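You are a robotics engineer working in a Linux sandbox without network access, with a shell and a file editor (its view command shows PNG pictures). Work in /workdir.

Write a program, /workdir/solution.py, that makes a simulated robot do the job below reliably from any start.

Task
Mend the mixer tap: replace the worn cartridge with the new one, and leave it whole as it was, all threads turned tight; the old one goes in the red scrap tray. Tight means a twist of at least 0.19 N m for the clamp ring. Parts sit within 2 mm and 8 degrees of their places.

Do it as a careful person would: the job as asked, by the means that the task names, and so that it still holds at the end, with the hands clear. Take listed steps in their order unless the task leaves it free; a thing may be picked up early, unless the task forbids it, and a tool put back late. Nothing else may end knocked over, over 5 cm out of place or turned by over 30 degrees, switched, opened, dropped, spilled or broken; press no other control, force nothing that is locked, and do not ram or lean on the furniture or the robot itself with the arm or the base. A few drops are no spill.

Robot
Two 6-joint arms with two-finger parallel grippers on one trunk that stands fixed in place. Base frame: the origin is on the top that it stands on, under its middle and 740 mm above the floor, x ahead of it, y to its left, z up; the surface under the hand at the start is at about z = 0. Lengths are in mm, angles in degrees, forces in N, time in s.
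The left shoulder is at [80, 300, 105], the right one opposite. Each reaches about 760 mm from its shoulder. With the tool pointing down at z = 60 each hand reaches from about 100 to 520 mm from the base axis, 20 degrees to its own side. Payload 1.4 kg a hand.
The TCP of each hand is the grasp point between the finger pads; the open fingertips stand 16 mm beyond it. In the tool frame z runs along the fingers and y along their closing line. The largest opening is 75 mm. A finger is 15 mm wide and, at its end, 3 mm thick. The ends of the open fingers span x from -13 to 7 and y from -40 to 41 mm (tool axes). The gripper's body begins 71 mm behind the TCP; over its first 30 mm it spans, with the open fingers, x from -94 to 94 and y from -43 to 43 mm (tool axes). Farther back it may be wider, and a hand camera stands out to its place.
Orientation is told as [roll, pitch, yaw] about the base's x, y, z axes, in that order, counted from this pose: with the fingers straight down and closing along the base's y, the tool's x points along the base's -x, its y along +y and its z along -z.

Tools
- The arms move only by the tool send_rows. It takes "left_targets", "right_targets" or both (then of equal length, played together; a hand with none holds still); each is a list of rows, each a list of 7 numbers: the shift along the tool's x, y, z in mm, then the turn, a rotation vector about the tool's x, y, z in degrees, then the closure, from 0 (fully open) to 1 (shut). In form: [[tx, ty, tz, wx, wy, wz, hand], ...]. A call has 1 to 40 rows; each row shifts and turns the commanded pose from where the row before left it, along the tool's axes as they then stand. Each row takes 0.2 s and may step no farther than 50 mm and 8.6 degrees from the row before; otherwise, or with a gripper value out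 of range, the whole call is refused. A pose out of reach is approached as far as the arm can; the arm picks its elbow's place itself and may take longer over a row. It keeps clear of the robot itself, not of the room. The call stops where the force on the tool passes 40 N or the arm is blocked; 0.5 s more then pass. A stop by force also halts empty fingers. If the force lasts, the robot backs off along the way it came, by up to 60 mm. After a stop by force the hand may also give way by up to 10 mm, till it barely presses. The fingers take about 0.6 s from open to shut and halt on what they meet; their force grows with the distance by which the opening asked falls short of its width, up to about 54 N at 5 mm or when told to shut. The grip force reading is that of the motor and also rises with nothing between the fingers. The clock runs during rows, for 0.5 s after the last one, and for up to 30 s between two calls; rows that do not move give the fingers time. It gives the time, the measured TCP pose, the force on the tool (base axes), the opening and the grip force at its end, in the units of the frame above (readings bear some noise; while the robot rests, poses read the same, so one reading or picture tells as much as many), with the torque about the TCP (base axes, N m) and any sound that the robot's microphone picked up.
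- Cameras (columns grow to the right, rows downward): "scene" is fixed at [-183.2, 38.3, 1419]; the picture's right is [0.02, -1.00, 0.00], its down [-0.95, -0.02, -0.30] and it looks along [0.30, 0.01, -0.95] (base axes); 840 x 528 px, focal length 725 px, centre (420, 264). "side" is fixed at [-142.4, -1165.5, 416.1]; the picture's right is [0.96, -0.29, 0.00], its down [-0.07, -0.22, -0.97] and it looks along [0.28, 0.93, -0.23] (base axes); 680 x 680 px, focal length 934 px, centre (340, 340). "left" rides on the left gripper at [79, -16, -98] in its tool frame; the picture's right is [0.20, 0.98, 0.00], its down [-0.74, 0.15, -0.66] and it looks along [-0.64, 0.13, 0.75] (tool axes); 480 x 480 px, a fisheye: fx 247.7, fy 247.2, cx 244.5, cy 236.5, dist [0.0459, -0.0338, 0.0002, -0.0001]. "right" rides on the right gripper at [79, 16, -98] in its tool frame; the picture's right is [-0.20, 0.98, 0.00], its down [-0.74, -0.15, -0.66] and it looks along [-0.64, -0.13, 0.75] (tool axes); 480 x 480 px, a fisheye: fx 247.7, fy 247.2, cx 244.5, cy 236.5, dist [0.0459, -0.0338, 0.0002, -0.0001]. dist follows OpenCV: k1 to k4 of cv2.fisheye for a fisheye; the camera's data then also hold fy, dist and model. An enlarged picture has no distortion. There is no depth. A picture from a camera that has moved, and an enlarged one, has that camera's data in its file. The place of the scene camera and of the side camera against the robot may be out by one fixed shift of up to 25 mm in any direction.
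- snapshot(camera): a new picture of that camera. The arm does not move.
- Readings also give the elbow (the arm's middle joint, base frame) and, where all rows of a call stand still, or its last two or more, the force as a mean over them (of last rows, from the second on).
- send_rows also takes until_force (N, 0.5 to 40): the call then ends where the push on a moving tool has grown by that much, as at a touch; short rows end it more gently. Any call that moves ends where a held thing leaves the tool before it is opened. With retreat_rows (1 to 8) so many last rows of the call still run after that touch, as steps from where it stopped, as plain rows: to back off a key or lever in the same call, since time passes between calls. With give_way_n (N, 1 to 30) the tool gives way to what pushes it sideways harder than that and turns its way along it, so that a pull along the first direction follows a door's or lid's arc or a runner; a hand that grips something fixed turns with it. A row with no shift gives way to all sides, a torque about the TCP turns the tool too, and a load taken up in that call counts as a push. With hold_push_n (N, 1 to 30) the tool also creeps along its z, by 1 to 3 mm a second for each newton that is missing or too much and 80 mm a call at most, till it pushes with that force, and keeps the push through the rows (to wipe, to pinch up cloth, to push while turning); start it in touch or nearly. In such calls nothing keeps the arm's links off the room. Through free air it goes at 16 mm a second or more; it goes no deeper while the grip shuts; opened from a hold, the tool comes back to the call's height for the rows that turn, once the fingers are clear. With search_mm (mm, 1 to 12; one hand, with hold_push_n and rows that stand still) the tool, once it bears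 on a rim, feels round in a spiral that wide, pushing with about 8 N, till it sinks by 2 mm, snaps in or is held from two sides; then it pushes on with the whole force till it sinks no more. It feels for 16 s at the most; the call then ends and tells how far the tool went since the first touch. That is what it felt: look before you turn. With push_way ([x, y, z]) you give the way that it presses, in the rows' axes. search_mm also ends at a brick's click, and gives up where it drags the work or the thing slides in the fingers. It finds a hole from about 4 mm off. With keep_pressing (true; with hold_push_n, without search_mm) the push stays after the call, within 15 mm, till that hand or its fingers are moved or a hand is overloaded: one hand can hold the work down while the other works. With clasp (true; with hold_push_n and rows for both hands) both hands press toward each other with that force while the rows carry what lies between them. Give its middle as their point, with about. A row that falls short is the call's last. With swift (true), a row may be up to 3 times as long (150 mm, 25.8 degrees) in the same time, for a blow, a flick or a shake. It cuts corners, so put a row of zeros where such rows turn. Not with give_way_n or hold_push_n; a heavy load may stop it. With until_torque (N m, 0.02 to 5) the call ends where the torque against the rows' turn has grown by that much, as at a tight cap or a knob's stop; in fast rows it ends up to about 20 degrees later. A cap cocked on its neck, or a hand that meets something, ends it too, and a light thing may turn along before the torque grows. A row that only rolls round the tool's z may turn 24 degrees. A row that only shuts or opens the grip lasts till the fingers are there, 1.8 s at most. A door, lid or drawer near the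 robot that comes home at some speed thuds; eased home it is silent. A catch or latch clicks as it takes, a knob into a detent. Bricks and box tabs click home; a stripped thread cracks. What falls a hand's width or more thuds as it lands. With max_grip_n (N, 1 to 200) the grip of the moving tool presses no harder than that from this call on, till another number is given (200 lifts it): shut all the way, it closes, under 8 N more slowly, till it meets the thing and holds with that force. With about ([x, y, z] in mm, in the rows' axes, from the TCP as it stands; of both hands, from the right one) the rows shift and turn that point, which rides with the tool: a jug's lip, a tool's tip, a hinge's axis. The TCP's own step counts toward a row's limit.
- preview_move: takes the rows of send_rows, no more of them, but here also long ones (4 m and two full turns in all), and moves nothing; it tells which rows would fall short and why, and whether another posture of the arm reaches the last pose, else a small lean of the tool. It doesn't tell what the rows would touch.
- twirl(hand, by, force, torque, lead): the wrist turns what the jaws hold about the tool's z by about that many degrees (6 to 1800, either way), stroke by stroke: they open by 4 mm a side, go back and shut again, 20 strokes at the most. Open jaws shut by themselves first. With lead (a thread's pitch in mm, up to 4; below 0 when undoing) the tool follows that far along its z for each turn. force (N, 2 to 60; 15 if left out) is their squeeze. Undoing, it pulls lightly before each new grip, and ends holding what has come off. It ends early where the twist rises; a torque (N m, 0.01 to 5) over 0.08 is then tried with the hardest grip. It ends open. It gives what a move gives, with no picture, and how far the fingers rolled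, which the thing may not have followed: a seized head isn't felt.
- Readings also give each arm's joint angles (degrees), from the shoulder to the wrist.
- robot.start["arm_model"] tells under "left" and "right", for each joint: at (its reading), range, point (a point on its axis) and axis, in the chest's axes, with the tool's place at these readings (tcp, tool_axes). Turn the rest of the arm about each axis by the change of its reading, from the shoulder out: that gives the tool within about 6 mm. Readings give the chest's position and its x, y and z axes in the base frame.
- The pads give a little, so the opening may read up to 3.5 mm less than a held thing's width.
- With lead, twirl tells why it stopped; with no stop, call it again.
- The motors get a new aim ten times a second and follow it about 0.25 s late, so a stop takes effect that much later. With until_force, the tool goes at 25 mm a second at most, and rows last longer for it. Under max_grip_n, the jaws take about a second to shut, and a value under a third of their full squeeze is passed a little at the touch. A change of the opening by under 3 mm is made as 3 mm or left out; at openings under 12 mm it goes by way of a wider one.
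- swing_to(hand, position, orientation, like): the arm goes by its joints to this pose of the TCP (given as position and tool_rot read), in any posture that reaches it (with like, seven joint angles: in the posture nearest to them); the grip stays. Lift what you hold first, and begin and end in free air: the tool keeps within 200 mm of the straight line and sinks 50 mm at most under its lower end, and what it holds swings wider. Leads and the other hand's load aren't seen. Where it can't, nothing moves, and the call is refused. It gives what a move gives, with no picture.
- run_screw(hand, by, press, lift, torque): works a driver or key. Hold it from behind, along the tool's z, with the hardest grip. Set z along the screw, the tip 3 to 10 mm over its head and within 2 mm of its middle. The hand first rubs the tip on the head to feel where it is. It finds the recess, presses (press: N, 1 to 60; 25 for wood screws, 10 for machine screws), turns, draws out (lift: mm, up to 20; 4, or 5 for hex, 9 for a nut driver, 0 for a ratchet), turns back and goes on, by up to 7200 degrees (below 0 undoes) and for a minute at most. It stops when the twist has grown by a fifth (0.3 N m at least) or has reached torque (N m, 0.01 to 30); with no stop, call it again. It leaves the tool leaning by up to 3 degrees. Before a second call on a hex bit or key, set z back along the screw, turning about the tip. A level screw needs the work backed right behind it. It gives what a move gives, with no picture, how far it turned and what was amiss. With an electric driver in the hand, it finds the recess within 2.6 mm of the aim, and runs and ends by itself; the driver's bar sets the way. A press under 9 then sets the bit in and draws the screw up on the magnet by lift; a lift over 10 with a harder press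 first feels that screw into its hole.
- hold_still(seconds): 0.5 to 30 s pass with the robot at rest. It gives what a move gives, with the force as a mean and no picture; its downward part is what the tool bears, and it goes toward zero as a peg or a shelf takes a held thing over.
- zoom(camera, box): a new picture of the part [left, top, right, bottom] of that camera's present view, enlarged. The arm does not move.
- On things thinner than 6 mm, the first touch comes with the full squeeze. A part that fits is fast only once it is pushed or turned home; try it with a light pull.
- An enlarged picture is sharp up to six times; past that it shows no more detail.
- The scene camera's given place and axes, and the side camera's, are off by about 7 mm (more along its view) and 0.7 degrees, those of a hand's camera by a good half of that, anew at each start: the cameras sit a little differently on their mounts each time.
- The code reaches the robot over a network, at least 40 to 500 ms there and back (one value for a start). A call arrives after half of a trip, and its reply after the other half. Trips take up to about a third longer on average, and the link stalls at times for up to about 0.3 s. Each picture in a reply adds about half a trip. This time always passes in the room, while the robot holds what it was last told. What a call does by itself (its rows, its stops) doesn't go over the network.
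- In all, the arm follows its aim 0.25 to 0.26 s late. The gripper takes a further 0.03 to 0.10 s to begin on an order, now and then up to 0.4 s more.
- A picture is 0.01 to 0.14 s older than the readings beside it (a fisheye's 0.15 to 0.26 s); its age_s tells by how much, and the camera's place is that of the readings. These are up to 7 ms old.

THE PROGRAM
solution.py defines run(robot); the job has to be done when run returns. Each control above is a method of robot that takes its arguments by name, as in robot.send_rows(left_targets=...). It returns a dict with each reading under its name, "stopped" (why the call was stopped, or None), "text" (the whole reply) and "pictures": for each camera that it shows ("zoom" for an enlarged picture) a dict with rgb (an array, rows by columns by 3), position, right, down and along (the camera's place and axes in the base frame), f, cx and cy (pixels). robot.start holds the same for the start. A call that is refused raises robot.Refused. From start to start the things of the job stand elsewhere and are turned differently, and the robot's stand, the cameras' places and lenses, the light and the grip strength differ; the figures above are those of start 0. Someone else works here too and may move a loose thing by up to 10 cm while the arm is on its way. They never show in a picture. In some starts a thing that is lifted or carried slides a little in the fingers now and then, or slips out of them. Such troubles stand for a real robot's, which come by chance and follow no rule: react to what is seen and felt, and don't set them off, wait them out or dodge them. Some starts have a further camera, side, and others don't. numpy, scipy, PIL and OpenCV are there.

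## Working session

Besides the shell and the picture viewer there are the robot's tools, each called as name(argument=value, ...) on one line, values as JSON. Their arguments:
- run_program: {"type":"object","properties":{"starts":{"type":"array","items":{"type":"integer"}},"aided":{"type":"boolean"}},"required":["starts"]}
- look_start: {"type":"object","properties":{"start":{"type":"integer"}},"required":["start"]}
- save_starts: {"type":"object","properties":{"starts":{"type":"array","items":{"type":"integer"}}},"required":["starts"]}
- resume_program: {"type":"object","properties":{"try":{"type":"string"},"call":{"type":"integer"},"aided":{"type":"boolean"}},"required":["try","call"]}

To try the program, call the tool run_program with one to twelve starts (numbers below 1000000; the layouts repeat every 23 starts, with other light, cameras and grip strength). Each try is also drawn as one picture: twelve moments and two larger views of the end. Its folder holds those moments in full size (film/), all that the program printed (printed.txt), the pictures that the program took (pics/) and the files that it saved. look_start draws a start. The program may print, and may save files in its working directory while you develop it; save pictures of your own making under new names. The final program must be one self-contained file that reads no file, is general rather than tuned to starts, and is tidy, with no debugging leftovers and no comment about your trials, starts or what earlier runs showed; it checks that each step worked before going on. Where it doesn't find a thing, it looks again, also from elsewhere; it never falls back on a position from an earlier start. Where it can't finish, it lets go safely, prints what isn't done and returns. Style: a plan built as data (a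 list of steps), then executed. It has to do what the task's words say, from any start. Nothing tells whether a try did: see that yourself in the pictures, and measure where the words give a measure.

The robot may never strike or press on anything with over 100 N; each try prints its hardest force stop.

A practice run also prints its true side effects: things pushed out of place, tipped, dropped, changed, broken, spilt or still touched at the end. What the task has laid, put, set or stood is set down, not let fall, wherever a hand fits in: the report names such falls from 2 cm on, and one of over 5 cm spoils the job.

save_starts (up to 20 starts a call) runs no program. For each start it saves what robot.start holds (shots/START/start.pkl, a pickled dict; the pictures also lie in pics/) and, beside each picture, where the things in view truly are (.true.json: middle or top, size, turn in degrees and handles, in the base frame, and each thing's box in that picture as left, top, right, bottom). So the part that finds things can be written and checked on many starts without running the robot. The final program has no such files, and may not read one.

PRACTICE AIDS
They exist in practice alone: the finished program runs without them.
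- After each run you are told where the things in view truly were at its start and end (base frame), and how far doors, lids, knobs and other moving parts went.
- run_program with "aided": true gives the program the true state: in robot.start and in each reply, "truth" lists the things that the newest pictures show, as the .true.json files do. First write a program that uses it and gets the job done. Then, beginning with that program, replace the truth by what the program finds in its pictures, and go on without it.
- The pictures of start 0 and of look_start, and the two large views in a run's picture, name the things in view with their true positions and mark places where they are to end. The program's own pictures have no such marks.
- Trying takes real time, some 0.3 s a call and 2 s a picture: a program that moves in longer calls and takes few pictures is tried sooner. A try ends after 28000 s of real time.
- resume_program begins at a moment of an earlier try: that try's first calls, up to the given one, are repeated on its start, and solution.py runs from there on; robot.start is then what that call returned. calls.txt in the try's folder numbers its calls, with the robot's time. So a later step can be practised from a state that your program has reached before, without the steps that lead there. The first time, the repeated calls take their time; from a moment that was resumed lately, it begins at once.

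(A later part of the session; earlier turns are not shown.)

```bash
cd /workdir && sed -n 480,960p solution.py
```

```text
    def gaps(self, twists):
        """Distance of each point from a like edge, for each of many twists."""
        bins = np.round(np.arctan2(self.normal[:, 1], self.normal[:, 0]) / np.pi * View.BINS).astype(int) % View.BINS
        u, v = (np.clip(self.at[:, k] + twists @ self.rate[:, k].T + 0.5, 0, self.view.size[k] - 1).astype(int)
                for k in (0, 1))
        return self.view.gaps[bins, v, u]

    def offsets(self, reach):
        """How far along its normal the nearest edge lies from each point (nan for none)."""
        if not len(self.at):
            return np.zeros(0)
        steps = np.arange(-reach - 1, reach + 1.01, 0.5)
        along = np.c_[self.normal[:, 1], -self.normal[:, 0]]
        line = self.at[:, None] + self.normal[:, None] * steps[:, None]
        profile = np.mean([self.view.colours(line + k * along[:, None]) for k in (-1.3, 0, 1.3)], axis=0)
        slope = np.linalg.norm(profile[:, 2:] - profile[:, :-2], axis=-1)
        a, b, c = slope[:, :-2], slope[:, 1:-1], slope[:, 2:]
        peak = (b >= a) & (b > c) & (b > self.view.faint)
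        where = steps[2:-2] + 0.25 * (a - c) / np.minimum(a - 2 * b + c, -1e-6)
        merit = np.where(peak, np.sqrt(b) * np.exp(-(where / reach) ** 2 * 2), 0)
        best = merit.argmax(axis=1)
        rows = np.arange(len(best))
        return np.where(merit[rows, best] > 0, where[rows, best], np.nan)


def doubt(pose, shift, lean=0.0, spin=0.0, sway=0.0, pivot=None, axes=np.eye(3)):
    """Covariance of a pose: shift and lean along and about the axes, spin about its own z, sway about a pivot."""
    spread = np.zeros((6, 10))
    spread[:3, :3] = axes * shift
    spread[3:, 3:6] = axes * lean
    spread[3:, 6] = pose.R[:, 2] * spin
    if sway:
        spread[3:, 7:] = np.eye(3) * sway
        spread[:3, 7:] = np.cross(np.eye(3), pose.p - pivot).T * np.radians(sway)
    return spread @ spread.T + 1e-6 * np.eye(6)


class Fit:
    """A pose found in pictures, with the share of its edges that were seen (all, and shape by shape)."""

    def __init__(self, pose, cov, outlines, count):
        self.pose, self.cov, self.outlines = pose, cov, outlines
        met = np.concatenate([np.abs(o.offsets(3)) < max(1.0, 0.22 * o.scale) for o in outlines])
        part = np.concatenate([o.part for o in outlines])
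        self.points = len(met)
        self.share = float(met.sum() / (len(met) + 5))
        self.shares = [float(met[part == i].sum() / ((part == i).sum() + 1)) for i in range(count)]


def search_pose(views, shapes, pose, cov, screens, rng):
    """Cross-entropy search for the pose whose outline lies on the pictures' edges."""
    centre, weight = pose, np.linalg.inv(cov)
    mean, spread = np.zeros(6), cov
    for stage in range(12):
        if stage % 4 == 0:
            anchor = mean
            outlines = [Outline(v, shapes, centre.nudged(anchor), screens, 9) for v in views]
            outlines = [o for o in outlines if len(o.at)]
            if not outlines:
                return pose
        twists = mean + rng.standard_normal((900 if stage else 3000, 6)) @ np.linalg.cholesky(spread).T
        merit = -0.5 * np.einsum("ni,ij,nj->n", twists, weight, twists)
        for o in outlines:
            blur = max(1.2, 0.45 * np.sqrt(np.einsum("ni,ij,nj->", o.across, spread, o.across) / len(o.at)))
            merit += 0.6 * (1 / (1 + (o.gaps(twists - anchor) / blur) ** 2)).sum(axis=1)
        elite = twists[np.argsort(-merit)[:70]]
        mean = elite.mean(axis=0)
        spread = 0.8 * np.cov(elite.T) + 0.2 * spread
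    return centre.nudged(mean)


def refine_pose(views, shapes, pose, expected, cov, screens):
    """Robust least squares on the edges nearest to the outline."""
    weight = np.linalg.inv(cov)
    for reach in (4, 3, 2.5):
        outlines = [Outline(v, shapes, pose, screens, 5) for v in views]
        across = np.concatenate([o.across for o in outlines])
        miss = np.concatenate([o.offsets(reach) for o in outlines])
        noise = np.concatenate([np.full(len(o.at), max(0.5, 0.1 * o.scale)) for o in outlines])
        seen = np.isfinite(miss)
        across, miss, noise, twist = across[seen], miss[seen], noise[seen], np.zeros(6)
        for _ in range(6):
            trust = 0.15 / (noise ** 2 + ((miss - across @ twist) * 2.5 / reach) ** 2)
            normal = across.T @ (across * trust[:, None]) + weight
            twist = np.linalg.solve(normal, across.T @ (miss * trust) + weight @ pose.twist_to(expected))
        pose = pose.nudged(twist)
    return Fit(pose, np.linalg.inv(normal), [Outline(v, shapes, pose, screens, 5) for v in views], len(shapes))


def fit_pose(views, shapes, expected, cov, screens=(), tries=2, near=None):
    """The best fit about an expected pose; near is a rough fit from which to start."""
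    rng = np.random.default_rng(0)
    start, spread = expected, cov
    if near:
        start, spread = near.pose, np.linalg.inv(np.linalg.inv(near.cov) / 25 + np.linalg.inv(cov))
    best = refine_pose(views, shapes, start, expected, cov, screens)
    for _ in range(0 if near and best.share > 0.8 else tries):
        fit = refine_pose(views, shapes, search_pose(views, shapes, start, spread, screens, rng), expected, cov, screens)
        best = max(best, fit, key=lambda f: f.share)
        if best.share > 0.8:
            break
    return best


def sweep(view, shapes, poses, reach, slack, screens):
    """Slide each pose by up to reach in x and y; gives (merit, pose) where its outline lies best on edges."""
    steps = np.arange(-reach, reach + slack, slack)
    twists = np.zeros((len(steps) ** 2, 6))
    twists[:, :2] = np.stack(np.meshgrid(steps, steps), axis=-1).reshape(-1, 2)
    found = []
    for pose in poses:
        outline = Outline(view, shapes, pose, screens, 3 * slack * view.scale(pose.p))
        if len(outline.at) > 20:
            merit = (1 / (1 + (outline.gaps(twists) / max(1.2, slack * outline.scale)) ** 2)).sum(axis=1)
            pixel, level = outline.at.mean(axis=0), outline.points[:, 2].mean()
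            moved = pixel + outline.rate.mean(axis=0) @ twists[merit.argmax()]
            shift = view.on_level(moved, level) - view.on_level(pixel, level)
            found.append((merit.max() / (len(outline.at) + 10), pose.shifted(shift)))
    return sorted(found, key=lambda pair: -pair[0])


# ---------------------------------------------------------------- one arm

DOWN = np.diag([-1.0, 1.0, -1.0])
HAND = Pose((1.3, 0.9, -3.7))           # the fingers' frame in the TCP's
PINCH = np.array([-4.0, 0.0, 10.0])     # the spot between the pads that holds a part
FULL_OPENING = 75.0
OUT_OF_REACH = "a pose is out of reach"


def attitude(azimuth, tilt):
    """The tool with its closing line level and its fingers tilted from straight down toward the azimuth."""
    return turn(Z * azimuth) @ turn(Y * -tilt) @ DOWN


def pinching(point, R):
    return Pose(point - R @ PINCH, R)


def closure_for(opening):
    return float(np.clip(1 - opening / FULL_OPENING, 0, 1))


def row(step, closure):
    return [float(v) for v in (*step.p, *rotvec(step.R), closure)]


class Kinematics:
    JOINTS = [0, 1, 3, 4, 5, 6]

    def __init__(self, start, side):
        model = start["arm_model"][side]
        chest = Pose(start["chest position"], np.array(start["chest axes"]).T)
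        self.rest, self.limits, points, axes = (np.array(model[k])[self.JOINTS] for k in ("at", "range", "point", "axis"))
        self.points, self.axes = chest(points), unit(axes @ chest.R.T)
        self.tool = chest * Pose(model["tcp"], Rotation.from_matrix(np.array(model["tool_axes"]).T).as_matrix()) * HAND
        self.foot = self.points[0] * (1, 1, 0)

    def chain(self, q):
        """The hand's pose, and each joint's place and axis."""
        link, points, axes = Pose(), [], []
        for point, axis, R in zip(self.points, self.axes, turn(self.axes * (q - self.rest)[:, None])):
            points.append(link(point))
            axes.append(link.R @ axis)
            link = link * Pose(point - R @ point, R)
        return link * self.tool, np.array(points), np.array(axes)

    def solve(self, pose):
        """Joint angles for a pose, and whether they reach it."""
        azimuth = bearing(pose.p - self.foot)
        spin = wrap(bearing(pose.R[:, 1]) - 90 - azimuth)
        q = np.array([azimuth * self.axes[0, 2], 0, 105, 60, 90, spin * np.sign(self.axes[5, 2])])
        for _ in range(25):
            tool, points, axes = self.chain(q)
            miss = tool.twist_to(pose)
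            if np.abs(miss).max() < 0.02:
                return q, True
            rate = np.r_[np.cross(axes, tool.p - points).T * np.pi / 180, axes.T]
            step = np.linalg.solve(rate.T @ rate + 1e-3 * np.eye(6), rate.T @ miss)
            q = q + step * min(1.0, 25 / np.abs(step).max())
        return q, False


class Arm:
    """Moves one hand and takes its pictures, allowing for the errors of its joints and its camera."""
    SHAKE = (4.0, -3.2, 2.5, -1.9, 1.3, -0.8, 0.4, 0.0)
    OFFSET_DOUBT = (0.4, 0.6, 0.8, 3.0, 3.0, 4.0)
    SOFTNESS = (1, 1, 1, 8, 8, 8)   # of the joints, relative to each other

    def __init__(self, robot, side):
        self.robot, self.side = robot, side
        self.joints = Kinematics(robot.start, side)
        self.closure = 0.0
        self.offsets, self.drift = np.zeros(6), np.zeros(3)
        self.sag = np.zeros(6)   # by how much the joints come to rest short of their aim
        self.mount, self.snapped = Pose(), False
        self.take(robot.start)
        self.home, self.aim, self.aim_known = self.angles, self.angles, False
        self.lens = robot.start["pictures"][side]
        self.camera = self.read.inv * camera_pose(self.lens)

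    def listen(self, reply):
        self.snapped |= any(line.startswith("heard") and "snap" in line for line in reply["text"].splitlines())
        return reply

    def take(self, reply):
        self.reply = self.listen(reply)
        R = Rotation.from_euler("xyz", self.reading("tool_rot"), degrees=True).as_matrix()
        self.width = float(self.reading("grip_width"))
        self.note(Pose(self.reading("position"), R @ DOWN) * HAND)

    def note(self, read):
        """Keep the hand's pose as read, the joint angles for it, and where the hand then truly is."""
        self.read, self.angles = read, self.joints.solve(read)[0]
        self.tool = self.pose_at(self.angles)

    def reading(self, name):
        return np.array(self.reply[f"{self.side}_{name}"], float)

    def azimuth(self, point):
        return bearing(point - self.joints.foot)

    def outward(self, point):
        return heading(self.azimuth(point))

    def pose_at(self, angles):
        return self.joints.chain(angles + self.offsets)[0].shifted(self.drift)

    def solve(self, pose):
        """The joint readings at a pose, and by how many degrees they keep from their ends (below 0: out of reach)."""
        q, reached = self.joints.solve(pose.shifted(-self.drift))
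        q, limits = q - self.offsets, self.joints.limits
        return q, float(np.minimum(q - limits[:, 0], limits[:, 1] - q).min()) if reached else -90.0

    def angles_for(self, pose):
        return self.solve(pose)[0] + self.sag

    def margin(self, pose):
        return self.solve(pose)[1]

    def lifted(self, pose, level):
        """The pose raised to a level, and leant outward as far as the wrist needs there."""
        axis = np.cross(self.outward(pose.p), Z)
        poses = (pose.nudged(np.r_[0, 0, level - pose.p[2], axis * lean]) for lean in range(0, 60, 3))
        return next((p for p in poses if self.margin(p) > 2), pose)

    def learn(self, sightings, guess):
        """Find the joints' offsets from (angles, pose in the hand's frame) of one upright thing of known height.

        Gives the thing's pose and the worst misfit."""
        def drift(x):
            return self.joints.chain(self.home)[0].p - self.joints.chain(self.home + x[:6])[0].p + Z * x[8]

        def thing(x):
            return guess.nudged(np.r_[x[6:8], 0, 0, 0, x[9]])

        def misses(x):
            target = thing(x).shifted(-drift(x))
            seen = np.array([target.twist_to(self.joints.chain(q + x[:6])[0] * pose) for q, pose in sightings])
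            return np.r_[np.ravel(seen / (0.5, 0.5, 0.5, 0.2, 0.2, 0.3)), x / (*self.OFFSET_DOUBT, 40, 40, 3, 30)]

        best = least_squares(misses, np.zeros(10), loss="soft_l1")
        self.offsets, self.drift = best.x[:6], drift(best.x)
        self.note(self.read)
        return thing(best.x), float(np.abs(best.fun[:-10]).max())

    # ---- moving

    @property
    def goal(self):
        return self.pose_at(self.aim - self.sag)

    def rows(self, path):
        poses = [self.joints.chain(q)[0] * HAND.inv for q in (self.aim, *path)]
        rows = []
        for a, b in zip(poses, poses[1:]):
            twist = a.twist_to(b)
            n = int(1 + max(np.linalg.norm(twist[:3]) / 45, np.linalg.norm(twist[3:]) / 8.4))
            for k in range(n):
                rows.append(row(a.nudged(twist * k / n).inv * a.nudged(twist * (k + 1) / n), self.closure))
        return rows

    def play(self, path, shake=False, **options):
        """Command the joints through these angles; tells why the move ended early, if it did."""
        rows = self.rows(path + (self.shaken(self.pose_at(path[-1] - self.sag)) if shake else path[-1:]))
        for first in range(0, len(rows), 40):
            self.take(self.robot.send_rows(**{f"{self.side}_targets": rows[first:first + 40]}, **options))
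            stopped = self.reply["stopped"] or ("hand out of reach" in self.reply["text"] and OUT_OF_REACH)
            if stopped:
                self.aim, self.aim_known = self.angles, False
                return stopped
        self.aim = path[-1]
        if shake:
            self.sag = np.clip(0.2 * self.sag + 0.8 * (self.aim - self.angles), -1.5, 1.5)
        return None

    def reaches(self, poses, opening):
        """Whether the arm can take up these poses, with the fingers so far open, without meeting the robot itself."""
        route = [self.angles_for(pose) for pose in poses]
        tcps = [self.joints.chain(q)[0] * HAND.inv for q in (*np.linspace(self.aim, route[0], 5), *route[1:])]
        steps = [a.inv * b for a, b in zip(tcps, tcps[1:])]
        rows = [row(step, closure_for(opening)) for step in steps]
        return "would meet" not in self.robot.preview_move(**{f"{self.side}_targets": rows})["text"]

    def reset_aim(self):
        """Rows count from the commanded pose, which a stop leaves unknown: command an absolute one. Needs free air."""
        for _ in range(3):
            tcp, self.aim = self.read * HAND.inv, self.angles
            orientation = Rotation.from_matrix(tcp.R @ DOWN).as_euler("xyz", degrees=True)
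            try:
                self.take(self.robot.swing_to(hand=self.side, position=tcp.p.tolist(), orientation=orientation.tolist(),
                                              like=self.reading("joint angles").tolist()))
                self.aim_known = not self.reply["stopped"]
                return
            except self.robot.Refused:   # the hand is too near the robot itself
                self.line(self.tool.shifted(12 * (self.outward(self.tool.p) + Z)), pace=4, until_force=10)

    def shaken(self, pose):
        """A dying shake about a pose, which frees the joints from their friction."""
        way = turn(Z * self.azimuth(pose.p)) @ np.array([1.0, 0.5, 0.6])
        return [self.angles_for(pose.nudged(np.r_[way, 0, 0, 0.15] * a)) for a in self.SHAKE]

    def follow(self, poses, **options):
        return self.play([*map(self.angles_for, poses)], **options)

    def line(self, goal, pace=12.0, **options):
        """Go straight to a pose, by so many mm a row."""
        start = self.goal
        twist = start.twist_to(goal)
        n = int(1 + max(np.linalg.norm(twist[:3]) / pace, np.linalg.norm(twist[3:]) / 4))
        return self.follow([start.nudged(twist * k / n) for k in range(1, n + 1)], **options)

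    def strain(self, by):
        """Aim a held hand higher by so many mm, in the way that the soft joints turn into a force straight up."""
        tool, points, axes = self.joints.chain(self.angles + self.offsets)
        levers = np.cross(axes, tool(PINCH) - points)[:, 2]
        give = levers * self.SOFTNESS
        return self.play([self.aim + np.degrees(give / (levers @ give)) * by * share for share in (0.33, 0.67, 1)])

    def swing(self, route, pace):
        """The joint angles of a gentle move through these joint angles, by about so many mm a row."""
        path = [self.aim]
        for b in route:
            a = path[-1]
            n = int(1 + max(np.linalg.norm(self.pose_at(b).p - self.pose_at(a).p) / pace, np.abs(b - a).sum() / 7))
            share = np.linspace(0, 1, n + 1)[1:]
            path += [a + (b - a) * s for s in 0.35 * (1 - np.cos(np.pi * share)) + 0.3 * share]
        return path

    def grip(self, opening):
        self.closure = closure_for(opening)
        self.play([self.aim] * 2)

    def balls(self, width):
        """Balls (x, y, z, radius) that cover the hand and its camera at an opening."""
        camera, finger = self.camera.p, []
        for z in (16, 3, -10, -20, -30, -45, -60):
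            far, near, face, back = (np.interp(z, *np.array(FINGER).T[[0, k]]) for k in (1, 2, 3, 4))
            finger += [(x, side * (width / 2 + (face + back) / 2), z, max(1.5, (back - face) / 2))
                       for x in np.linspace(far, near, 2 + int((near - far) / 14)) for side in (1, -1)]
        return np.array(finger + [(-25, side * 22, -82, 24) for side in (1, -1)]
                        + [(-44, 0, -90, 42), (-82, 0, -80, 32), (-44, 0, -150, 45), (40, camera[1] / 2, -112, 16),
                           (*(camera + (6, 0, -8)), 18)])

    # ---- looking

    def view_of(self, picture):
        """A picture with its camera put where it is believed to be now."""
        camera = self.tool * self.mount.inv * self.camera
        return View({**picture, "position": camera.p, **dict(zip(CAMERA_AXES, camera.R.T))})

    def fresh_view(self, picture):
        self.note(camera_pose(picture) * self.camera.inv)
        return self.view_of(picture)

    def snapshot(self):
        return self.fresh_view(self.listen(self.robot.snapshot(camera=self.side))["pictures"][self.side])

    def zoom(self, centre, radius):
        """An enlarged picture of a ball."""
        box = frame(self.view_of(self.lens), centre, radius)
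        return self.fresh_view(self.listen(self.robot.zoom(camera=self.side, box=box))["pictures"]["zoom"])

    def fingers(self):
        return Placed(fingers(self.width), self.tool)


class Overhead:
    """The fixed camera over the table; shift is by how much its given place is out."""

    def __init__(self, robot):
        self.robot, self.shift = robot, np.zeros(3)

    def snapshot(self):
        return View(self.robot.snapshot(camera="scene")["pictures"]["scene"], self.shift)

    def zoom(self, centre, radius):
        whole = View(self.robot.start["pictures"]["scene"], self.shift)
        if 2 * radius * whole.scale(centre) > 0.8 * whole.size.min():
            return self.snapshot()
        return View(self.robot.zoom(camera="scene", box=frame(whole, centre, radius))["pictures"]["zoom"], self.shift)


def frame(view, centre, radius):
    """The box in a view around a ball."""
    half = np.clip(radius * view.scale(centre), view.size.min() / 14, view.size.min() / 2 - 1)
    middle = np.clip(view.pixel(centre), half, view.size - half)
    return [int(v) for v in (*(middle - half), *(middle + half))]


# ---------------------------------------------------------------- what is where

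UNFIT = -99.0   # the ease of a pose that will not do
HANDY = 290.0   # the distance from its foot at which an arm works best
GAPE = 22.0     # by how much the fingers open beyond a part's width, where there is room


class Trouble(Exception):
    """A step has not worked."""


def need(condition, trouble):
    if not condition:
        raise Trouble(trouble)


def balls_at(pose, balls):
    return np.c_[pose(balls[:, :3]), balls[:, 3]]


def block(pose, x, y, radius, top, length=0.0, width=0.0):
    """An upright obstacle at a point of a pose: all within a radius of a rectangle with these half sides, up to a top."""
    return (*pose((x, y, 0))[:2], *heading(pose.yaw)[:2], length, width, radius, pose.p[2] + top)


def post(x, y, radius, top):
    return block(Pose(), x, y, radius, top)


def room(balls, blocks):
    """The gap between each ball (x, y, z, radius) and each block."""
    def beyond(a, b):
        return np.hypot(a.clip(0), b.clip(0)) + np.maximum(a, b).clip(max=0)

    x, y, cos, sin, length, width, radius, top = blocks.T
    dx, dy = balls[:, :1] - x, balls[:, 1:2] - y
    beside = beyond(np.abs(cos * dx + sin * dy) - length, np.abs(cos * dy - sin * dx) - width) - radius
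    return beyond(beside, balls[:, 2:3] - top) - balls[:, 3:]


def lowest(pose, balls):
    return (pose(balls[:, :3])[:, 2] - balls[:, 3]).min()


@dataclass
class Grip:
    """The hand's pose in a part's frame and the width held; for a fallen part, the attitudes in which it may be set down."""
    hand: Pose
    width: float
    gape: float = GAPE
    attitudes: tuple = ()

    @property
    def opening(self):
        return min(self.width + self.gape, FULL_OPENING)

    def on(self, pose):
        """The hand's pose on a part, with its closing line made level."""
        hand = pose * self.hand
        return pinching(hand(PINCH), swivel(hand.R[:, 1], hand.R[:, 1] * (1, 1, 0)) @ hand.R)

    def squared(self, pose):
        """Where a part at a pose in the hand's frame ends when the fingers shut on it."""
        point, R = self.hand(PINCH), swivel(pose.R @ self.hand.R[:, 1], Y) @ pose.R
        return Pose(pose(point) * (1, 0, 1) - R @ point, R)

    def rests_of(self, part):
        return [part.resting(R) for R in self.attitudes] or [Pose()]


class Bench:
```

```bash
cd /workdir && sed -n 960,1440p solution.py
```

```text
class Bench:
    """The arms and the things of the job, as last seen."""

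    def __init__(self, robot):
        self.robot = robot
        self.arms = {side: Arm(robot, side) for side in ("left", "right")}
        self.arm = self.arms["right"]
        self.overhead = Overhead(robot)
        self.parts = tap_parts()
        self.body = Thing("tap", BODY, 90, 150, all_round(Pose()))
        self.tray = Thing("scrap tray", TRAY, 65, 28, all_round(Pose(), span=180), tint=(RED, True))
        self.board = Thing("board", BOARD, 310, BOARD_TOP, all_round(Pose(), step=2, span=180))
        self.grip = Grip(Pose(), 0.0)   # the grip taken last
        self.blocked = []               # blocks where the hand has met something unknown
        self.tries = 0                  # how often the present step has been tried in vain
        self.before = None              # the overhead picture from before the tap was taken apart
        self.first_places = []          # balls that cover the parts in that picture

    @property
    def tap(self):
        return self.body.pose

    def arm_near(self, point):
        return min(self.arms.values(), key=lambda arm: np.linalg.norm(point - arm.joints.foot))

    def at(self, *places):
        return [part for part in self.parts.values() if part.place in places]

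    def frame_of(self, place):
        return {"tap": self.tap, "hand": self.arm.tool}.get(place, Pose())

    def world(self, thing):
        return self.frame_of(thing.place) * thing.pose

    def put(self, thing, place, pose):
        thing.place, thing.pose = place, self.frame_of(place).inv * pose

    def lose(self, thing, trouble):
        self.put(thing, "lost", self.world(thing))
        raise Trouble(trouble)

    def cover(self, *places):
        """Balls that cover the parts at these places."""
        return [ball for part in self.at(*places) for ball in balls_at(self.world(part), part.balls())]

    def tap_shapes(self, apart=None):
        return BODY + [Placed(part.shapes, part.pose) for part in self.at("tap") if part is not apart]

    def shapes_of(self, thing):
        return self.tap_shapes() if thing is self.body else thing.shapes

    def tap_top(self):
        return max([100.0] + [part.pose.p[2] + part.height for part in self.at("tap")])

    def floor(self, point, thing):
        """The height of what a thing rests on at a point."""
        if thing is self.body or thing is self.board:
            return BOARD_TOP if thing is self.body else 0.0
        for under, half, top in ((self.tray, (55, 45), TRAY_FLOOR), (self.body, (62, 75), PLATE_TOP), (self.board, (150, 280), BOARD_TOP)):
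            if under is not thing and under.place == "table" and (np.abs(under.pose.inv(point)[:2]) < half).all():
                return under.pose.p[2] + top
        return 0.0

    def blocks(self, apart=None, over=BOARD_TOP):
        """Blocks that cover what stands higher than a level, apart from one thing."""
        blocks = [post(0, 0, 60, 900), post(*self.arm.joints.foot[:2], 45, 200), *self.blocked]
        for other in self.arms.values():
            if other is not self.arm:
                foot = other.joints.foot
                blocks += [post(*(foot + (other.tool.p - foot) * k)[:2], 90, 400) for k in (0, 0.4, 0.8, 1.1)]
        blade = [(35, 0, 14, 156, 25)] if self.parts["lever"].place == "tap" else []
        covers = {
            self.body: [(0, 0, 27, self.tap_top()), (65, 0, 13, 79, 42), (0, 0, 5, PLATE_TOP, 58, 71), *blade],
            self.board: [(0, 0, 0, BOARD_TOP, 150, 280), (95, 170, 10, 24), (-95, -170, 10, 24)],
            self.tray: [(54, 0, 2, 28, 0, 44), (-54, 0, 2, 28, 0, 44), (0, 44, 2, 28, 54), (0, -44, 2, 28, 54)]}
        for part in self.at("table"):
            if part.pose.lean < 10:
                covers[part] = [(0, 0, part.radius, part.height), (part.blade / 2, 0, 9, part.height + 5, part.blade / 2)]
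            elif part is not apart:
                blocks += [post(x, y, r, z + r) for x, y, z, r in balls_at(part.pose, part.balls())]
        for thing, cover in covers.items():
            if thing.place == "table" and thing is not apart:
                blocks += [block(thing.pose, *piece) for piece in cover]
        return np.array([b for b in blocks if b[-1] > over + 4])

    def load(self):
        """Balls that cover the hand and what it holds, in the hand's frame."""
        return np.concatenate([self.arm.balls(self.arm.width)] + [balls_at(part.pose, part.balls()) for part in self.at("hand")])

    def grips(self):
        return abs(self.arm.width - self.grip.width + 1) < 3.5

    def ease(self, poses, balls, blocks, floor):
        """How well the arm can take up these poses: far from joint ends and things, and not much turned."""
        spare = min(room(balls_at(pose, balls), blocks).min() for pose in poses)
        if spare < 0 or lowest(poses[0], balls) < floor:
            return UNFIT
        spare = min(spare + 3, *map(self.arm.margin, poses), 14)
        turned = abs(wrap(bearing(poses[0].R[:, 1]) - 90 - self.arm.azimuth(poses[0].p)))
        return spare - turned / 30 if spare > 1 else UNFIT

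    # ---- moving about

    def travel(self, goal):
        """Go to a pose, as low as the things in between allow."""
        arm, load = self.arm, self.load()
        blocks = np.r_[self.blocks(), [post(0, 0, 2000, BOARD_TOP)]]
        need(arm.margin(goal) > 0, OUT_OF_REACH)

        def path_at(level):
            up, down = ([arm.lifted(pose, z) for z in np.arange(level, pose.p[2], -60)] for pose in (arm.goal, goal))
            return arm.swing([arm.angles_for(pose) for pose in (*up[::-1], *down, goal)], 14 if self.at("hand") else 22)

        def spare(path):
            fine = [a + (b - a) * k / 2 for a, b in zip(path, path[1:]) for k in (1, 2)]
            return min((room(balls_at(arm.pose_at(q), load), blocks) - wanted).min() for q in fine)

        for _ in range(3):
            if not arm.aim_known:
                arm.reset_aim()
            wanted = np.minimum(*(room(balls_at(pose, load), blocks) - 3 for pose in (arm.goal, goal))).clip(max=18)
            rated = []
            for level in range(0, 280, 30):
                path = path_at(level)
                rated.append((spare(path), path))
                if rated[-1][0] >= 0:
                    break
            path = max(rated, key=lambda pair: pair[0])[1]
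            stopped = arm.play(path, shake=True)
            if stopped != OUT_OF_REACH:
                break
        need(not stopped, stopped)

    def go(self, goal, **options):
        stopped = self.arm.line(goal, **options)
        need(not stopped, stopped)

    def settle(self, goal):
        """Go exactly to a pose near by."""
        for _ in range(3):
            self.go(goal, shake=True)
            miss = self.arm.tool.twist_to(goal)
            if np.linalg.norm(miss / (0.8, 0.8, 2.0, 0.7, 0.7, 1.2)) < 1.2:
                return
        need(np.linalg.norm(miss[:3]) < 6, "something holds the hand back")

    def stow(self, azimuth=85):
        """Raise the arm and turn it outward, out of the overhead camera's way."""
        arm = self.arm
        azimuth *= np.sign(arm.joints.foot[1])
        if abs(arm.azimuth(arm.tool.p) - azimuth) > 5:
            for way in (arm.azimuth(arm.tool.p), azimuth):
                self.travel(Pose(arm.joints.foot + heading(way) * 300 + Z * 310, attitude(way, 50)))

    def make_room(self, point):
        """Stow the idle arm if a point lies on its side."""
        working, self.arm = self.arm, self.arm_near(point)
        try:
            if self.arm is not working:
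                self.stow()
        finally:
            self.arm = working

# ---------------------------------------------------------------- finding things

SEEN = 0.55     # share of a model's edges that must show where it is expected
FOUND = 0.62    # where it is searched for
SURE = 0.77     # where a part that may lie anyhow is to be believed on one look
CLEAR = 0.82    # where no other way of lying need be tried
TILES = [np.array([x, y, 0.0]) for x in (170, 410) for y in range(-600, 601, 240)]


def best_of(finds):
    return max(finds, key=lambda find: find[0], default=(0.0, None))


def alike(part, a, b):
    return np.abs(balls_at(a, part.balls()) - balls_at(b, part.balls())).max() < 8 and a.R[:, 2] @ b.R[:, 2] > 0.9


def has_its_tint(view, pose, thing):
    if thing.tint is None:
        return True
    channel, wanted = thing.tint
    spread = np.random.default_rng(0).uniform(-0.7, 0.7, (400, 3)) * (thing.radius, thing.radius, thing.height / 2)
    rgb = view.colours(view.pixel(pose(spread + Z * thing.height / 2)))
    rival = np.maximum(rgb[:, 2 - channel], rgb[:, 1] * (channel == RED))
    return (np.mean(rgb[:, channel] > 1.5 * rival + 10) > 0.1) == wanted


def slot_turn(view, pose):
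    """By how much the slot in a cartridge's red foot is turned from the x of its pose: 0 or 90."""
    face = 90 * round(bearing(pose.inv(view.eye)) / 90)

    def red(angles):
        rgb = view.colours(view.pixel(pose([heading(face + a) * 14.3 + Z * z for a in angles for z in (1.6, 2.4, 3.2)])))
        return float(np.mean(rgb[:, 0] - rgb[:, 1]))

    beside = max(red((-30, -26, -22)), red((22, 26, 30)))
    return (face if red((-5, 0, 5)) < 0.6 * beside else face + 90) % 180


class Lookout(Bench):
    def screens(self, apart=None):
        """What the hand puts between its camera and the table."""
        return [self.arm.fingers()] + [Placed(part.shapes, self.world(part)) for part in self.at("hand") if part is not apart]

    def tap_screen(self, apart=None):
        known = self.body.place == "table" and apart is not self.body
        return [Placed([*self.tap_shapes(apart), SPOUT_TIP], self.tap)] if known else []

    # ---- searching

    def hunt(self, camera, thing, centre, reach, rests, sway=0.0):
        """Search a square of the table for a thing in one of its rests; gives the best (share, pose), or (0, None)."""
        shapes, by_hand = self.shapes_of(thing), camera is self.arm
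        size = max(thing.radius, thing.height / 2, getattr(thing, "blade", 0) * 0.7)
        view = camera.snapshot() if by_hand and reach + size > 100 else camera.zoom(centre, reach + size)
        screens = self.tap_screen(thing) + (self.screens() if by_hand else [])
        cell = min(0.08, 9 / thing.radius) * max(1, len(rests) / 1000)   # as an angle from the camera
        count = int(np.ceil(reach / np.linalg.norm(centre - view.eye) / cell))
        steps = ((np.arange(count) + 0.5) * 2 / count - 1) * reach
        cells = [np.array([centre[0] + x, centre[1] + y, 0]) for x in steps for y in steps]
        cells = [c + Z * self.floor(c, thing) for c in cells if -50 < c[0] < 620 and abs(c[1]) < 800]
        slack = np.clip(0.05 * size, 1.2, 4.5)
        fallen = by_hand and isinstance(thing, Part)
        tried, finds = [], []
        for merit, pose in sweep(view, shapes, [rest.shifted(c) for c in cells for rest in rests], reach / count, slack, screens):
            if merit < 0.4 or len(tried) > (7 if fallen else 3) or (finds and not fallen):
                break
            middle = pose(Z * thing.height / 2)
            again = any((np.abs(pose.twist_to(p)) < (*[3 * slack + 6] * 3, 20, 20, 20)).all() for p in tried)
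            if again or self.taken(thing, pose) or not view.shows(view.pixel(middle)):
                continue
            tried.append(pose)
            close = view if by_hand and (size > 50 or reach < 60) else camera.zoom(middle, 1.5 * size)
            ray = unit(middle - close.eye)
            cov = doubt(pose, 1.5 * slack, 6 if fallen else (0.7, 0.7, 4), 15 * (shapes is CARTRIDGE), sway, close.eye)
            cov[:3, :3] += np.outer(ray, ray) * (8 if fallen else 15) ** 2
            fit = fit_pose([close], shapes, pose, cov, screens, tries=3)
            if thing is self.body:   # its plate looks the same from both sides, so keep the way it was known to face
                about, facing = fit.pose * raised(0, 180), thing.pose.R[:, 0] if thing.pose else np.zeros(3)
                fit = max(fit, refine_pose([close], shapes, about, about, cov, screens),
                          key=lambda f: f.share + f.pose.R[:, 0] @ facing)
            share = fit.share - 0.12 * (fallen and fit.points < 80)   # a few edges match by chance
            if share > FOUND and has_its_tint(close, fit.pose, thing):
                finds.append((share, fit.pose if by_hand else self.grounded(thing, fit.pose, ray)))
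        return best_of(finds)

    def taken(self, thing, pose):
        """Whether a part at a pose would be where another part is known to be."""
        for other in self.at("table") if isinstance(thing, Part) else ():
            a, b = balls_at(pose, thing.balls())[:, None], balls_at(other.pose, other.balls())
            if other is not thing and (np.linalg.norm(a[..., :3] - b[:, :3], axis=-1) < a[..., 3] + b[:, 3] - 16).any():
                return True
        return False

    def grounded(self, thing, pose, ray):
        """A pose seen from afar, slid along the line of sight until it rests on what lies under it."""
        rest = max(thing.rests, key=lambda r: np.trace(r.R.T @ pose.R))
        drop = self.floor(pose(Z * thing.height / 2), thing) + rest.p[2] - pose.p[2]
        return Pose(pose.p + ray * drop / ray[2], turn(Z * rotvec(pose.R @ rest.R.T)[2]) @ rest.R)

    def changes(self, near):
        """Points of the table where something has come that is not known to be there, the likeliest first."""
        self.stow()
        view, slop = self.overhead.snapshot(), np.ones((5, 5), np.uint8)
        before = self.before.smooth * np.median(view.smooth + 1) / np.median(self.before.smooth + 1)
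        change = np.maximum(view.smooth - cv2.dilate(before, slop), cv2.erode(before, slop) - view.smooth).max(axis=2)
        cap = np.full(change.shape, 30, np.float32)
        for most, balls in ((8, self.first_places), (0, self.cover("tap", "table"))):
            for ball in balls:
                cv2.circle(cap, view.pixel(ball[:3]).astype(int).tolist(), int(ball[3] * view.scale(ball[:3])) + 3, most, -1)
        change = cv2.GaussianBlur(change.clip(0, cap), (0, 0), 4)
        rows, columns = np.nonzero((change == cv2.dilate(change, np.ones((21, 21), np.uint8))) & (change > 1.5))
        points = view.on_level(np.c_[columns, rows], BOARD_TOP + 20)
        merit = change[rows, columns] / (150 + np.linalg.norm((points - near)[:, :2], axis=1))
        return points[np.argsort(-merit)[:8]]

    def look_at(self, point, anew=False):
        """Bring the hand's camera near a point, from a side where the tap does not hide it; anew: from another side."""
        arm, blocks = self.arm, self.blocks()
        way, out = arm.azimuth(point), np.linalg.norm((point - arm.joints.foot)[:2])
        under = arm.joints.foot + heading(way) * np.clip(out, 235, 450)
        poses = [arm.lifted(Pose(under - heading(way + side) * 35, attitude(way + side, 0)), height)
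                 for height in (120, 210) for side in (0, 50, -50, 95, -95)]

        def merit(pose):
            hidden = self.tap_screen()[0].hides(point[None], (pose * arm.camera).p, 10)[0]
            stale = anew and pose.R[:, 1] @ arm.tool.R[:, 1] > 0.8
            return min(room(balls_at(pose, self.load()), blocks).min(), 15) - 12 * (hidden + 0.9 * stale) - 99 * (arm.margin(pose) < 1)

        self.travel(max(poses, key=merit))

    def lookouts(self, thing):
        """Searches (camera, centre, reach, rests) for a thing; moves the arm so that each can be made."""
        arm = self.arm
        start = thing.pose.p if thing.pose else self.tap.p if self.tap else np.mean(TILES, axis=0)
        tiles = sorted((t for t in TILES if np.linalg.norm(t - arm.joints.foot) < 620), key=lambda t: np.linalg.norm(t - start))
        rests = thing.rests
        if isinstance(thing, Part) and self.before:
            rests = thing.lyings()
            arm.grip(FULL_OPENING)
            if np.linalg.norm((start - self.tap.p)[:2]) < 45:
                self.travel(pinching(self.tap(Z * 195), attitude(arm.azimuth(self.tap.p), 25)))
                self.see_tap(focus=50, radius=70)
                levels = np.arange(thing.seat, thing.entry + 4, 4) - PLATE_TOP
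                yield arm, self.tap(Z * 130), 4, [rest.shifted(Z * z) for rest in thing.rests for z in levels]
            for points in (lambda: [np.r_[start[:2], BOARD_TOP + 20]], lambda: self.changes(start)):
                for point in points():
                    self.look_at(point)
                    yield arm, point, 40, rests
        else:
            wide = thing is self.body or thing is self.tray
            squares = [(start, 450)] if wide else [(start, 130)] + [(tile, 125) for tile in tiles if isinstance(thing, Part)]
            yield self.overhead, *squares[0], rests
            for azimuth in (85, 40):
                self.stow(azimuth)
                for square in squares:
                    yield self.overhead, *square, rests
        for tile in [np.r_[start[:2], 0], *tiles]:
            way = arm.azimuth(tile)
            out = np.clip(np.linalg.norm((tile - arm.joints.foot)[:2]) - 70, 230, 400)
            self.travel(arm.lifted(Pose(arm.joints.foot + heading(way) * out, attitude(way, 10)), 220))
            yield arm, tile, 125, rests

    def hunt_part(self, part, centre, reach, rests):
        """Search with the hand's camera for a part that lies flat or, in a small square, leans anyhow."""
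        find = self.hunt(self.arm, part, centre, reach, rests)
        if find[0] < CLEAR and reach < 60:
            find = best_of([find, self.hunt(self.arm, part, centre, reach, part.leanings())])
        return find

    def locate(self, thing):
        """Search for a thing whose place is not known; a doubtful part is looked at again from another side."""
        if thing.place != "lost":
            return
        finds, pose = [], None
        for camera, centre, reach, rests in self.lookouts(thing):
            if camera is self.overhead or not isinstance(thing, Part):
                pose = self.hunt(camera, thing, centre, reach, rests)[1]
            else:
                share, pose = self.hunt_part(thing, centre, reach, rests)
                if pose and share < SURE:
                    middle = pose(Z * thing.height / 2)
                    self.look_at(middle, anew=True)
                    second = self.hunt_part(thing, middle, min(reach, 20), rests)
                    finds += [(share, pose), second]
                    pose = second[1] if second[0] > SURE or (second[1] and alike(thing, pose, second[1])) else None
            if pose:
                break
        pose = pose or best_of(finds)[1]
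        need(pose, f"the {thing.name} is nowhere to be seen")
        self.put(thing, "tap" if isinstance(thing, Part) and pose.p[2] > self.tap.p[2] + 70 else "table", pose)

    # ---- looking closely

    def sight(self, shapes, expected, cov, screens, focus, radius):
        """Find shapes in a wide picture, then exactly in an enlarged one; looks again if they hardly show."""
        for doubt_factor in (1, 4):
            wide = self.arm.snapshot()
            rough = fit_pose([wide], shapes, expected, cov * doubt_factor, screens)
            views = [wide, self.arm.zoom(rough.pose(Z * focus), radius)]
            fit = fit_pose(views, shapes, expected, cov * doubt_factor, screens, near=rough)
            if fit.share > 0.66:
                break
        return views, fit

    def see_tap(self, apart=None, focus=None, radius=45, shift=3.0, sway=0.3):
        """Look at the tap, leaving one of its parts out of the fit; gives the pictures."""
        screens = self.screens() + ([Placed(apart.shapes, self.world(apart))] if apart else [])
        cov = doubt(self.tap, shift, spin=shift, sway=sway, pivot=self.arm.tool.p)
        views, fit = self.sight(self.tap_shapes(apart), self.tap, cov, screens, focus or self.tap_top() - 25, radius)
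        if fit.share < SEEN:
            self.lose(self.body, "the tap is not where it was")
        self.body.pose = fit.pose
        return views

    def see_on_tap(self, part):
        views = self.see_tap(part, focus=part.pose.p[2] + part.height / 2)
        pose = self.world(part)
        cov = doubt(pose, (0.7, 0.7, 3), 1.5, spin=3)
        fit = fit_pose(views, part.shapes, pose, cov, self.screens() + self.tap_screen(part))
        if fit.share < SEEN:
            self.lose(part, f"the {part.name} does not show on the tap")
        self.put(part, "tap", fit.pose)

    def see_on_table(self, thing):
        pose, screens = thing.pose, self.screens() + self.tap_screen()
        cov = doubt(pose, (5, 5, 3), (0.5, 0.5, 4) if pose.lean < 2 else (2, 2, 4))
        radius = max(42, 1.2 * thing.radius, 55 * (thing.shapes is LEVER))
        views, fit = self.sight(thing.shapes, pose, cov, screens, thing.height / 2, radius)
        keyed = thing.shapes is CARTRIDGE and pose.lean < thing.stands
        if keyed:
            turned = [fit.pose * raised(0, spin) for spin in range(-36, 46, 12)]
            fit = max((refine_pose(views, CARTRIDGE, p, p, doubt(p, 1, 0.5, spin=8), screens) for p in turned),
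                      key=lambda f: f.share + f.shares[1] / 2)
        if fit.share < SEEN:
            self.lose(thing, f"the {thing.name} is not where it was")
        thing.pose = fit.pose * raised(0, slot_turn(views[1], fit.pose) if keyed else 0)

    def see_in_hand(self, part, views=None):
        """Look how the held part sits between the fingers; tells whether it showed."""
        views = views or [self.arm.zoom(self.world(part)((part.blade / 4, 0, part.height / 2)), 48)]
        if not self.grips():
            self.lose(part, f"the {part.name} is not between the fingers")
        pivot = Pose(self.arm.tool(PINCH), self.world(part).R)
        held = pivot.inv * self.world(part)
        for size in (1, 2.5):
            spin = 2.5 * size * (part.blade > 0 and self.grip.width == part.width)
            cov = doubt(pivot, (2.5 * size, 0.7, 2.5 * size), (0.7, 4 * size, 0.7), spin, axes=self.arm.tool.R)
            fit = fit_pose(views, [Placed(part.shapes, held)], pivot, cov, self.screens(part), tries=3)
            if fit.share > 0.7:
                break
        if fit.share > SEEN:
            self.put(part, "hand", fit.pose * held)
        return fit.share > SEEN


# ---------------------------------------------------------------- choosing grips and spots

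PULL = 70.0      # how far the soft arm may have to aim upward to draw a part off the tap
CROSSWISE = 75   # turned so far from facing outward, the hand can tilt fully both ways to stand a part up


def rightings(pose, line):
    """(merit, attitude) in which to set down a fallen part, held across a line, so that it ends nearer to upright."""
    if pose.lean > 135:
        return [(40 - short, turn(way * line * (90 - short)) @ pose.R) for way in (1, -1) for short in (0, 5, 10)]
    axis = unit(np.cross(pose.R[:, 2], Z))
    return [(40 - short / 2, turn(axis * (pose.lean - short)) @ pose.R) for short in range(0, 25, 6) if short < pose.lean / 2]


def awkwardness(part, rest, hand, turned):
    """By how many degrees the next grip misses its best turn, if a part is set down in a rest by a hand turned so far."""
    own = bearing(hand.R[:, 1])
    if rest.lean < 45:
        return abs(wrap(turned + (rest.yaw - 90 - own if part.blade else 0)))
    lines = [line for clasp in part.clasps if clasp.rights for line in clasp.lines(rest)]
    line = max(lines, key=lambda line: line @ hand.R[:, 1], default=hand.R[:, 1])
    return abs(abs(wrap(turned + bearing(line) - own, 180)) - CROSSWISE)


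class Planner(Lookout):
    def best_first(self, rated):
        """Entries (merit, ...) by merit, stirred the more the oftener the step has failed, so that a new try differs."""
        stir = np.random.default_rng(self.tries).uniform(0, np.clip(6 * self.tries - 6, 0, 24), len(rated))
        return [rated[k] for k in np.argsort(-stir - [entry[0] for entry in rated], kind="stable")]

    def placings(self, pose, spins, hand, rise, balls, blocks, floor):
        """The like placings of a part as (ease, pose); hand is the hand's pose in its frame."""
        natural = self.arm.azimuth(pose.p) - bearing((pose * hand).R[:, 1]) + 90
        poses = [pose * raised(0, spin) for spin in spins if abs(wrap(spin - natural)) < 112]
        return [(self.ease([p * hand, (p * hand).shifted(Z * rise)], balls, blocks, floor), p) for p in poses] or [(UNFIT, pose)]

    def tap_placing(self, part, hand):
        balls, rise = self.arm.balls(part.width + GAPE), max(45, part.entry + 16 - part.seat)
        return best_of(self.placings(self.tap * raised(part.seat), part.spins, hand, rise, balls, self.blocks(self.body), 0))

    def upright_grip(self, part, for_tap):
        """The grip on a standing part that is easiest here and, if asked, at the tap."""
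        pose, on_tap, rated = self.world(part), part.place == "tap", []
        floor = part.underside(pose)
        balls, blocks = self.arm.balls(part.width + GAPE), self.blocks(self.body if on_tap else part, floor)
        rise = PULL if on_tap else 35
        for facing in part.facings:
            for tilt in (20, 28, 36, 10, 0):
                hand = pinching(Z * part.pinch, attitude(facing, tilt))
                limit = self.tap_placing(part, hand)[0] if for_tap else np.inf
                rated += [(min(ease, limit) - abs(tilt - 20) / 6, placing, hand)
                          for ease, placing in self.placings(pose, part.spins, hand, rise, balls, blocks, floor)
                          if min(ease, limit) > UNFIT]
        for ease, placing, hand in self.best_first(rated)[:12]:
            if self.arm.reaches([(placing * hand).shifted(Z * z) for z in (rise, -4)], part.width + GAPE):
                self.put(part, part.place, placing)
                return Grip(hand, part.width)
        return None

    def clasp_hands(self, part, clasp, line, floor):
        """(ease, gape, pose) with which the hand can close on a part across a line."""
        blocks, gapes = self.blocks(part, floor), {g: self.arm.balls(min(clasp.width + g, FULL_OPENING)) for g in (GAPE, 10)}
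```

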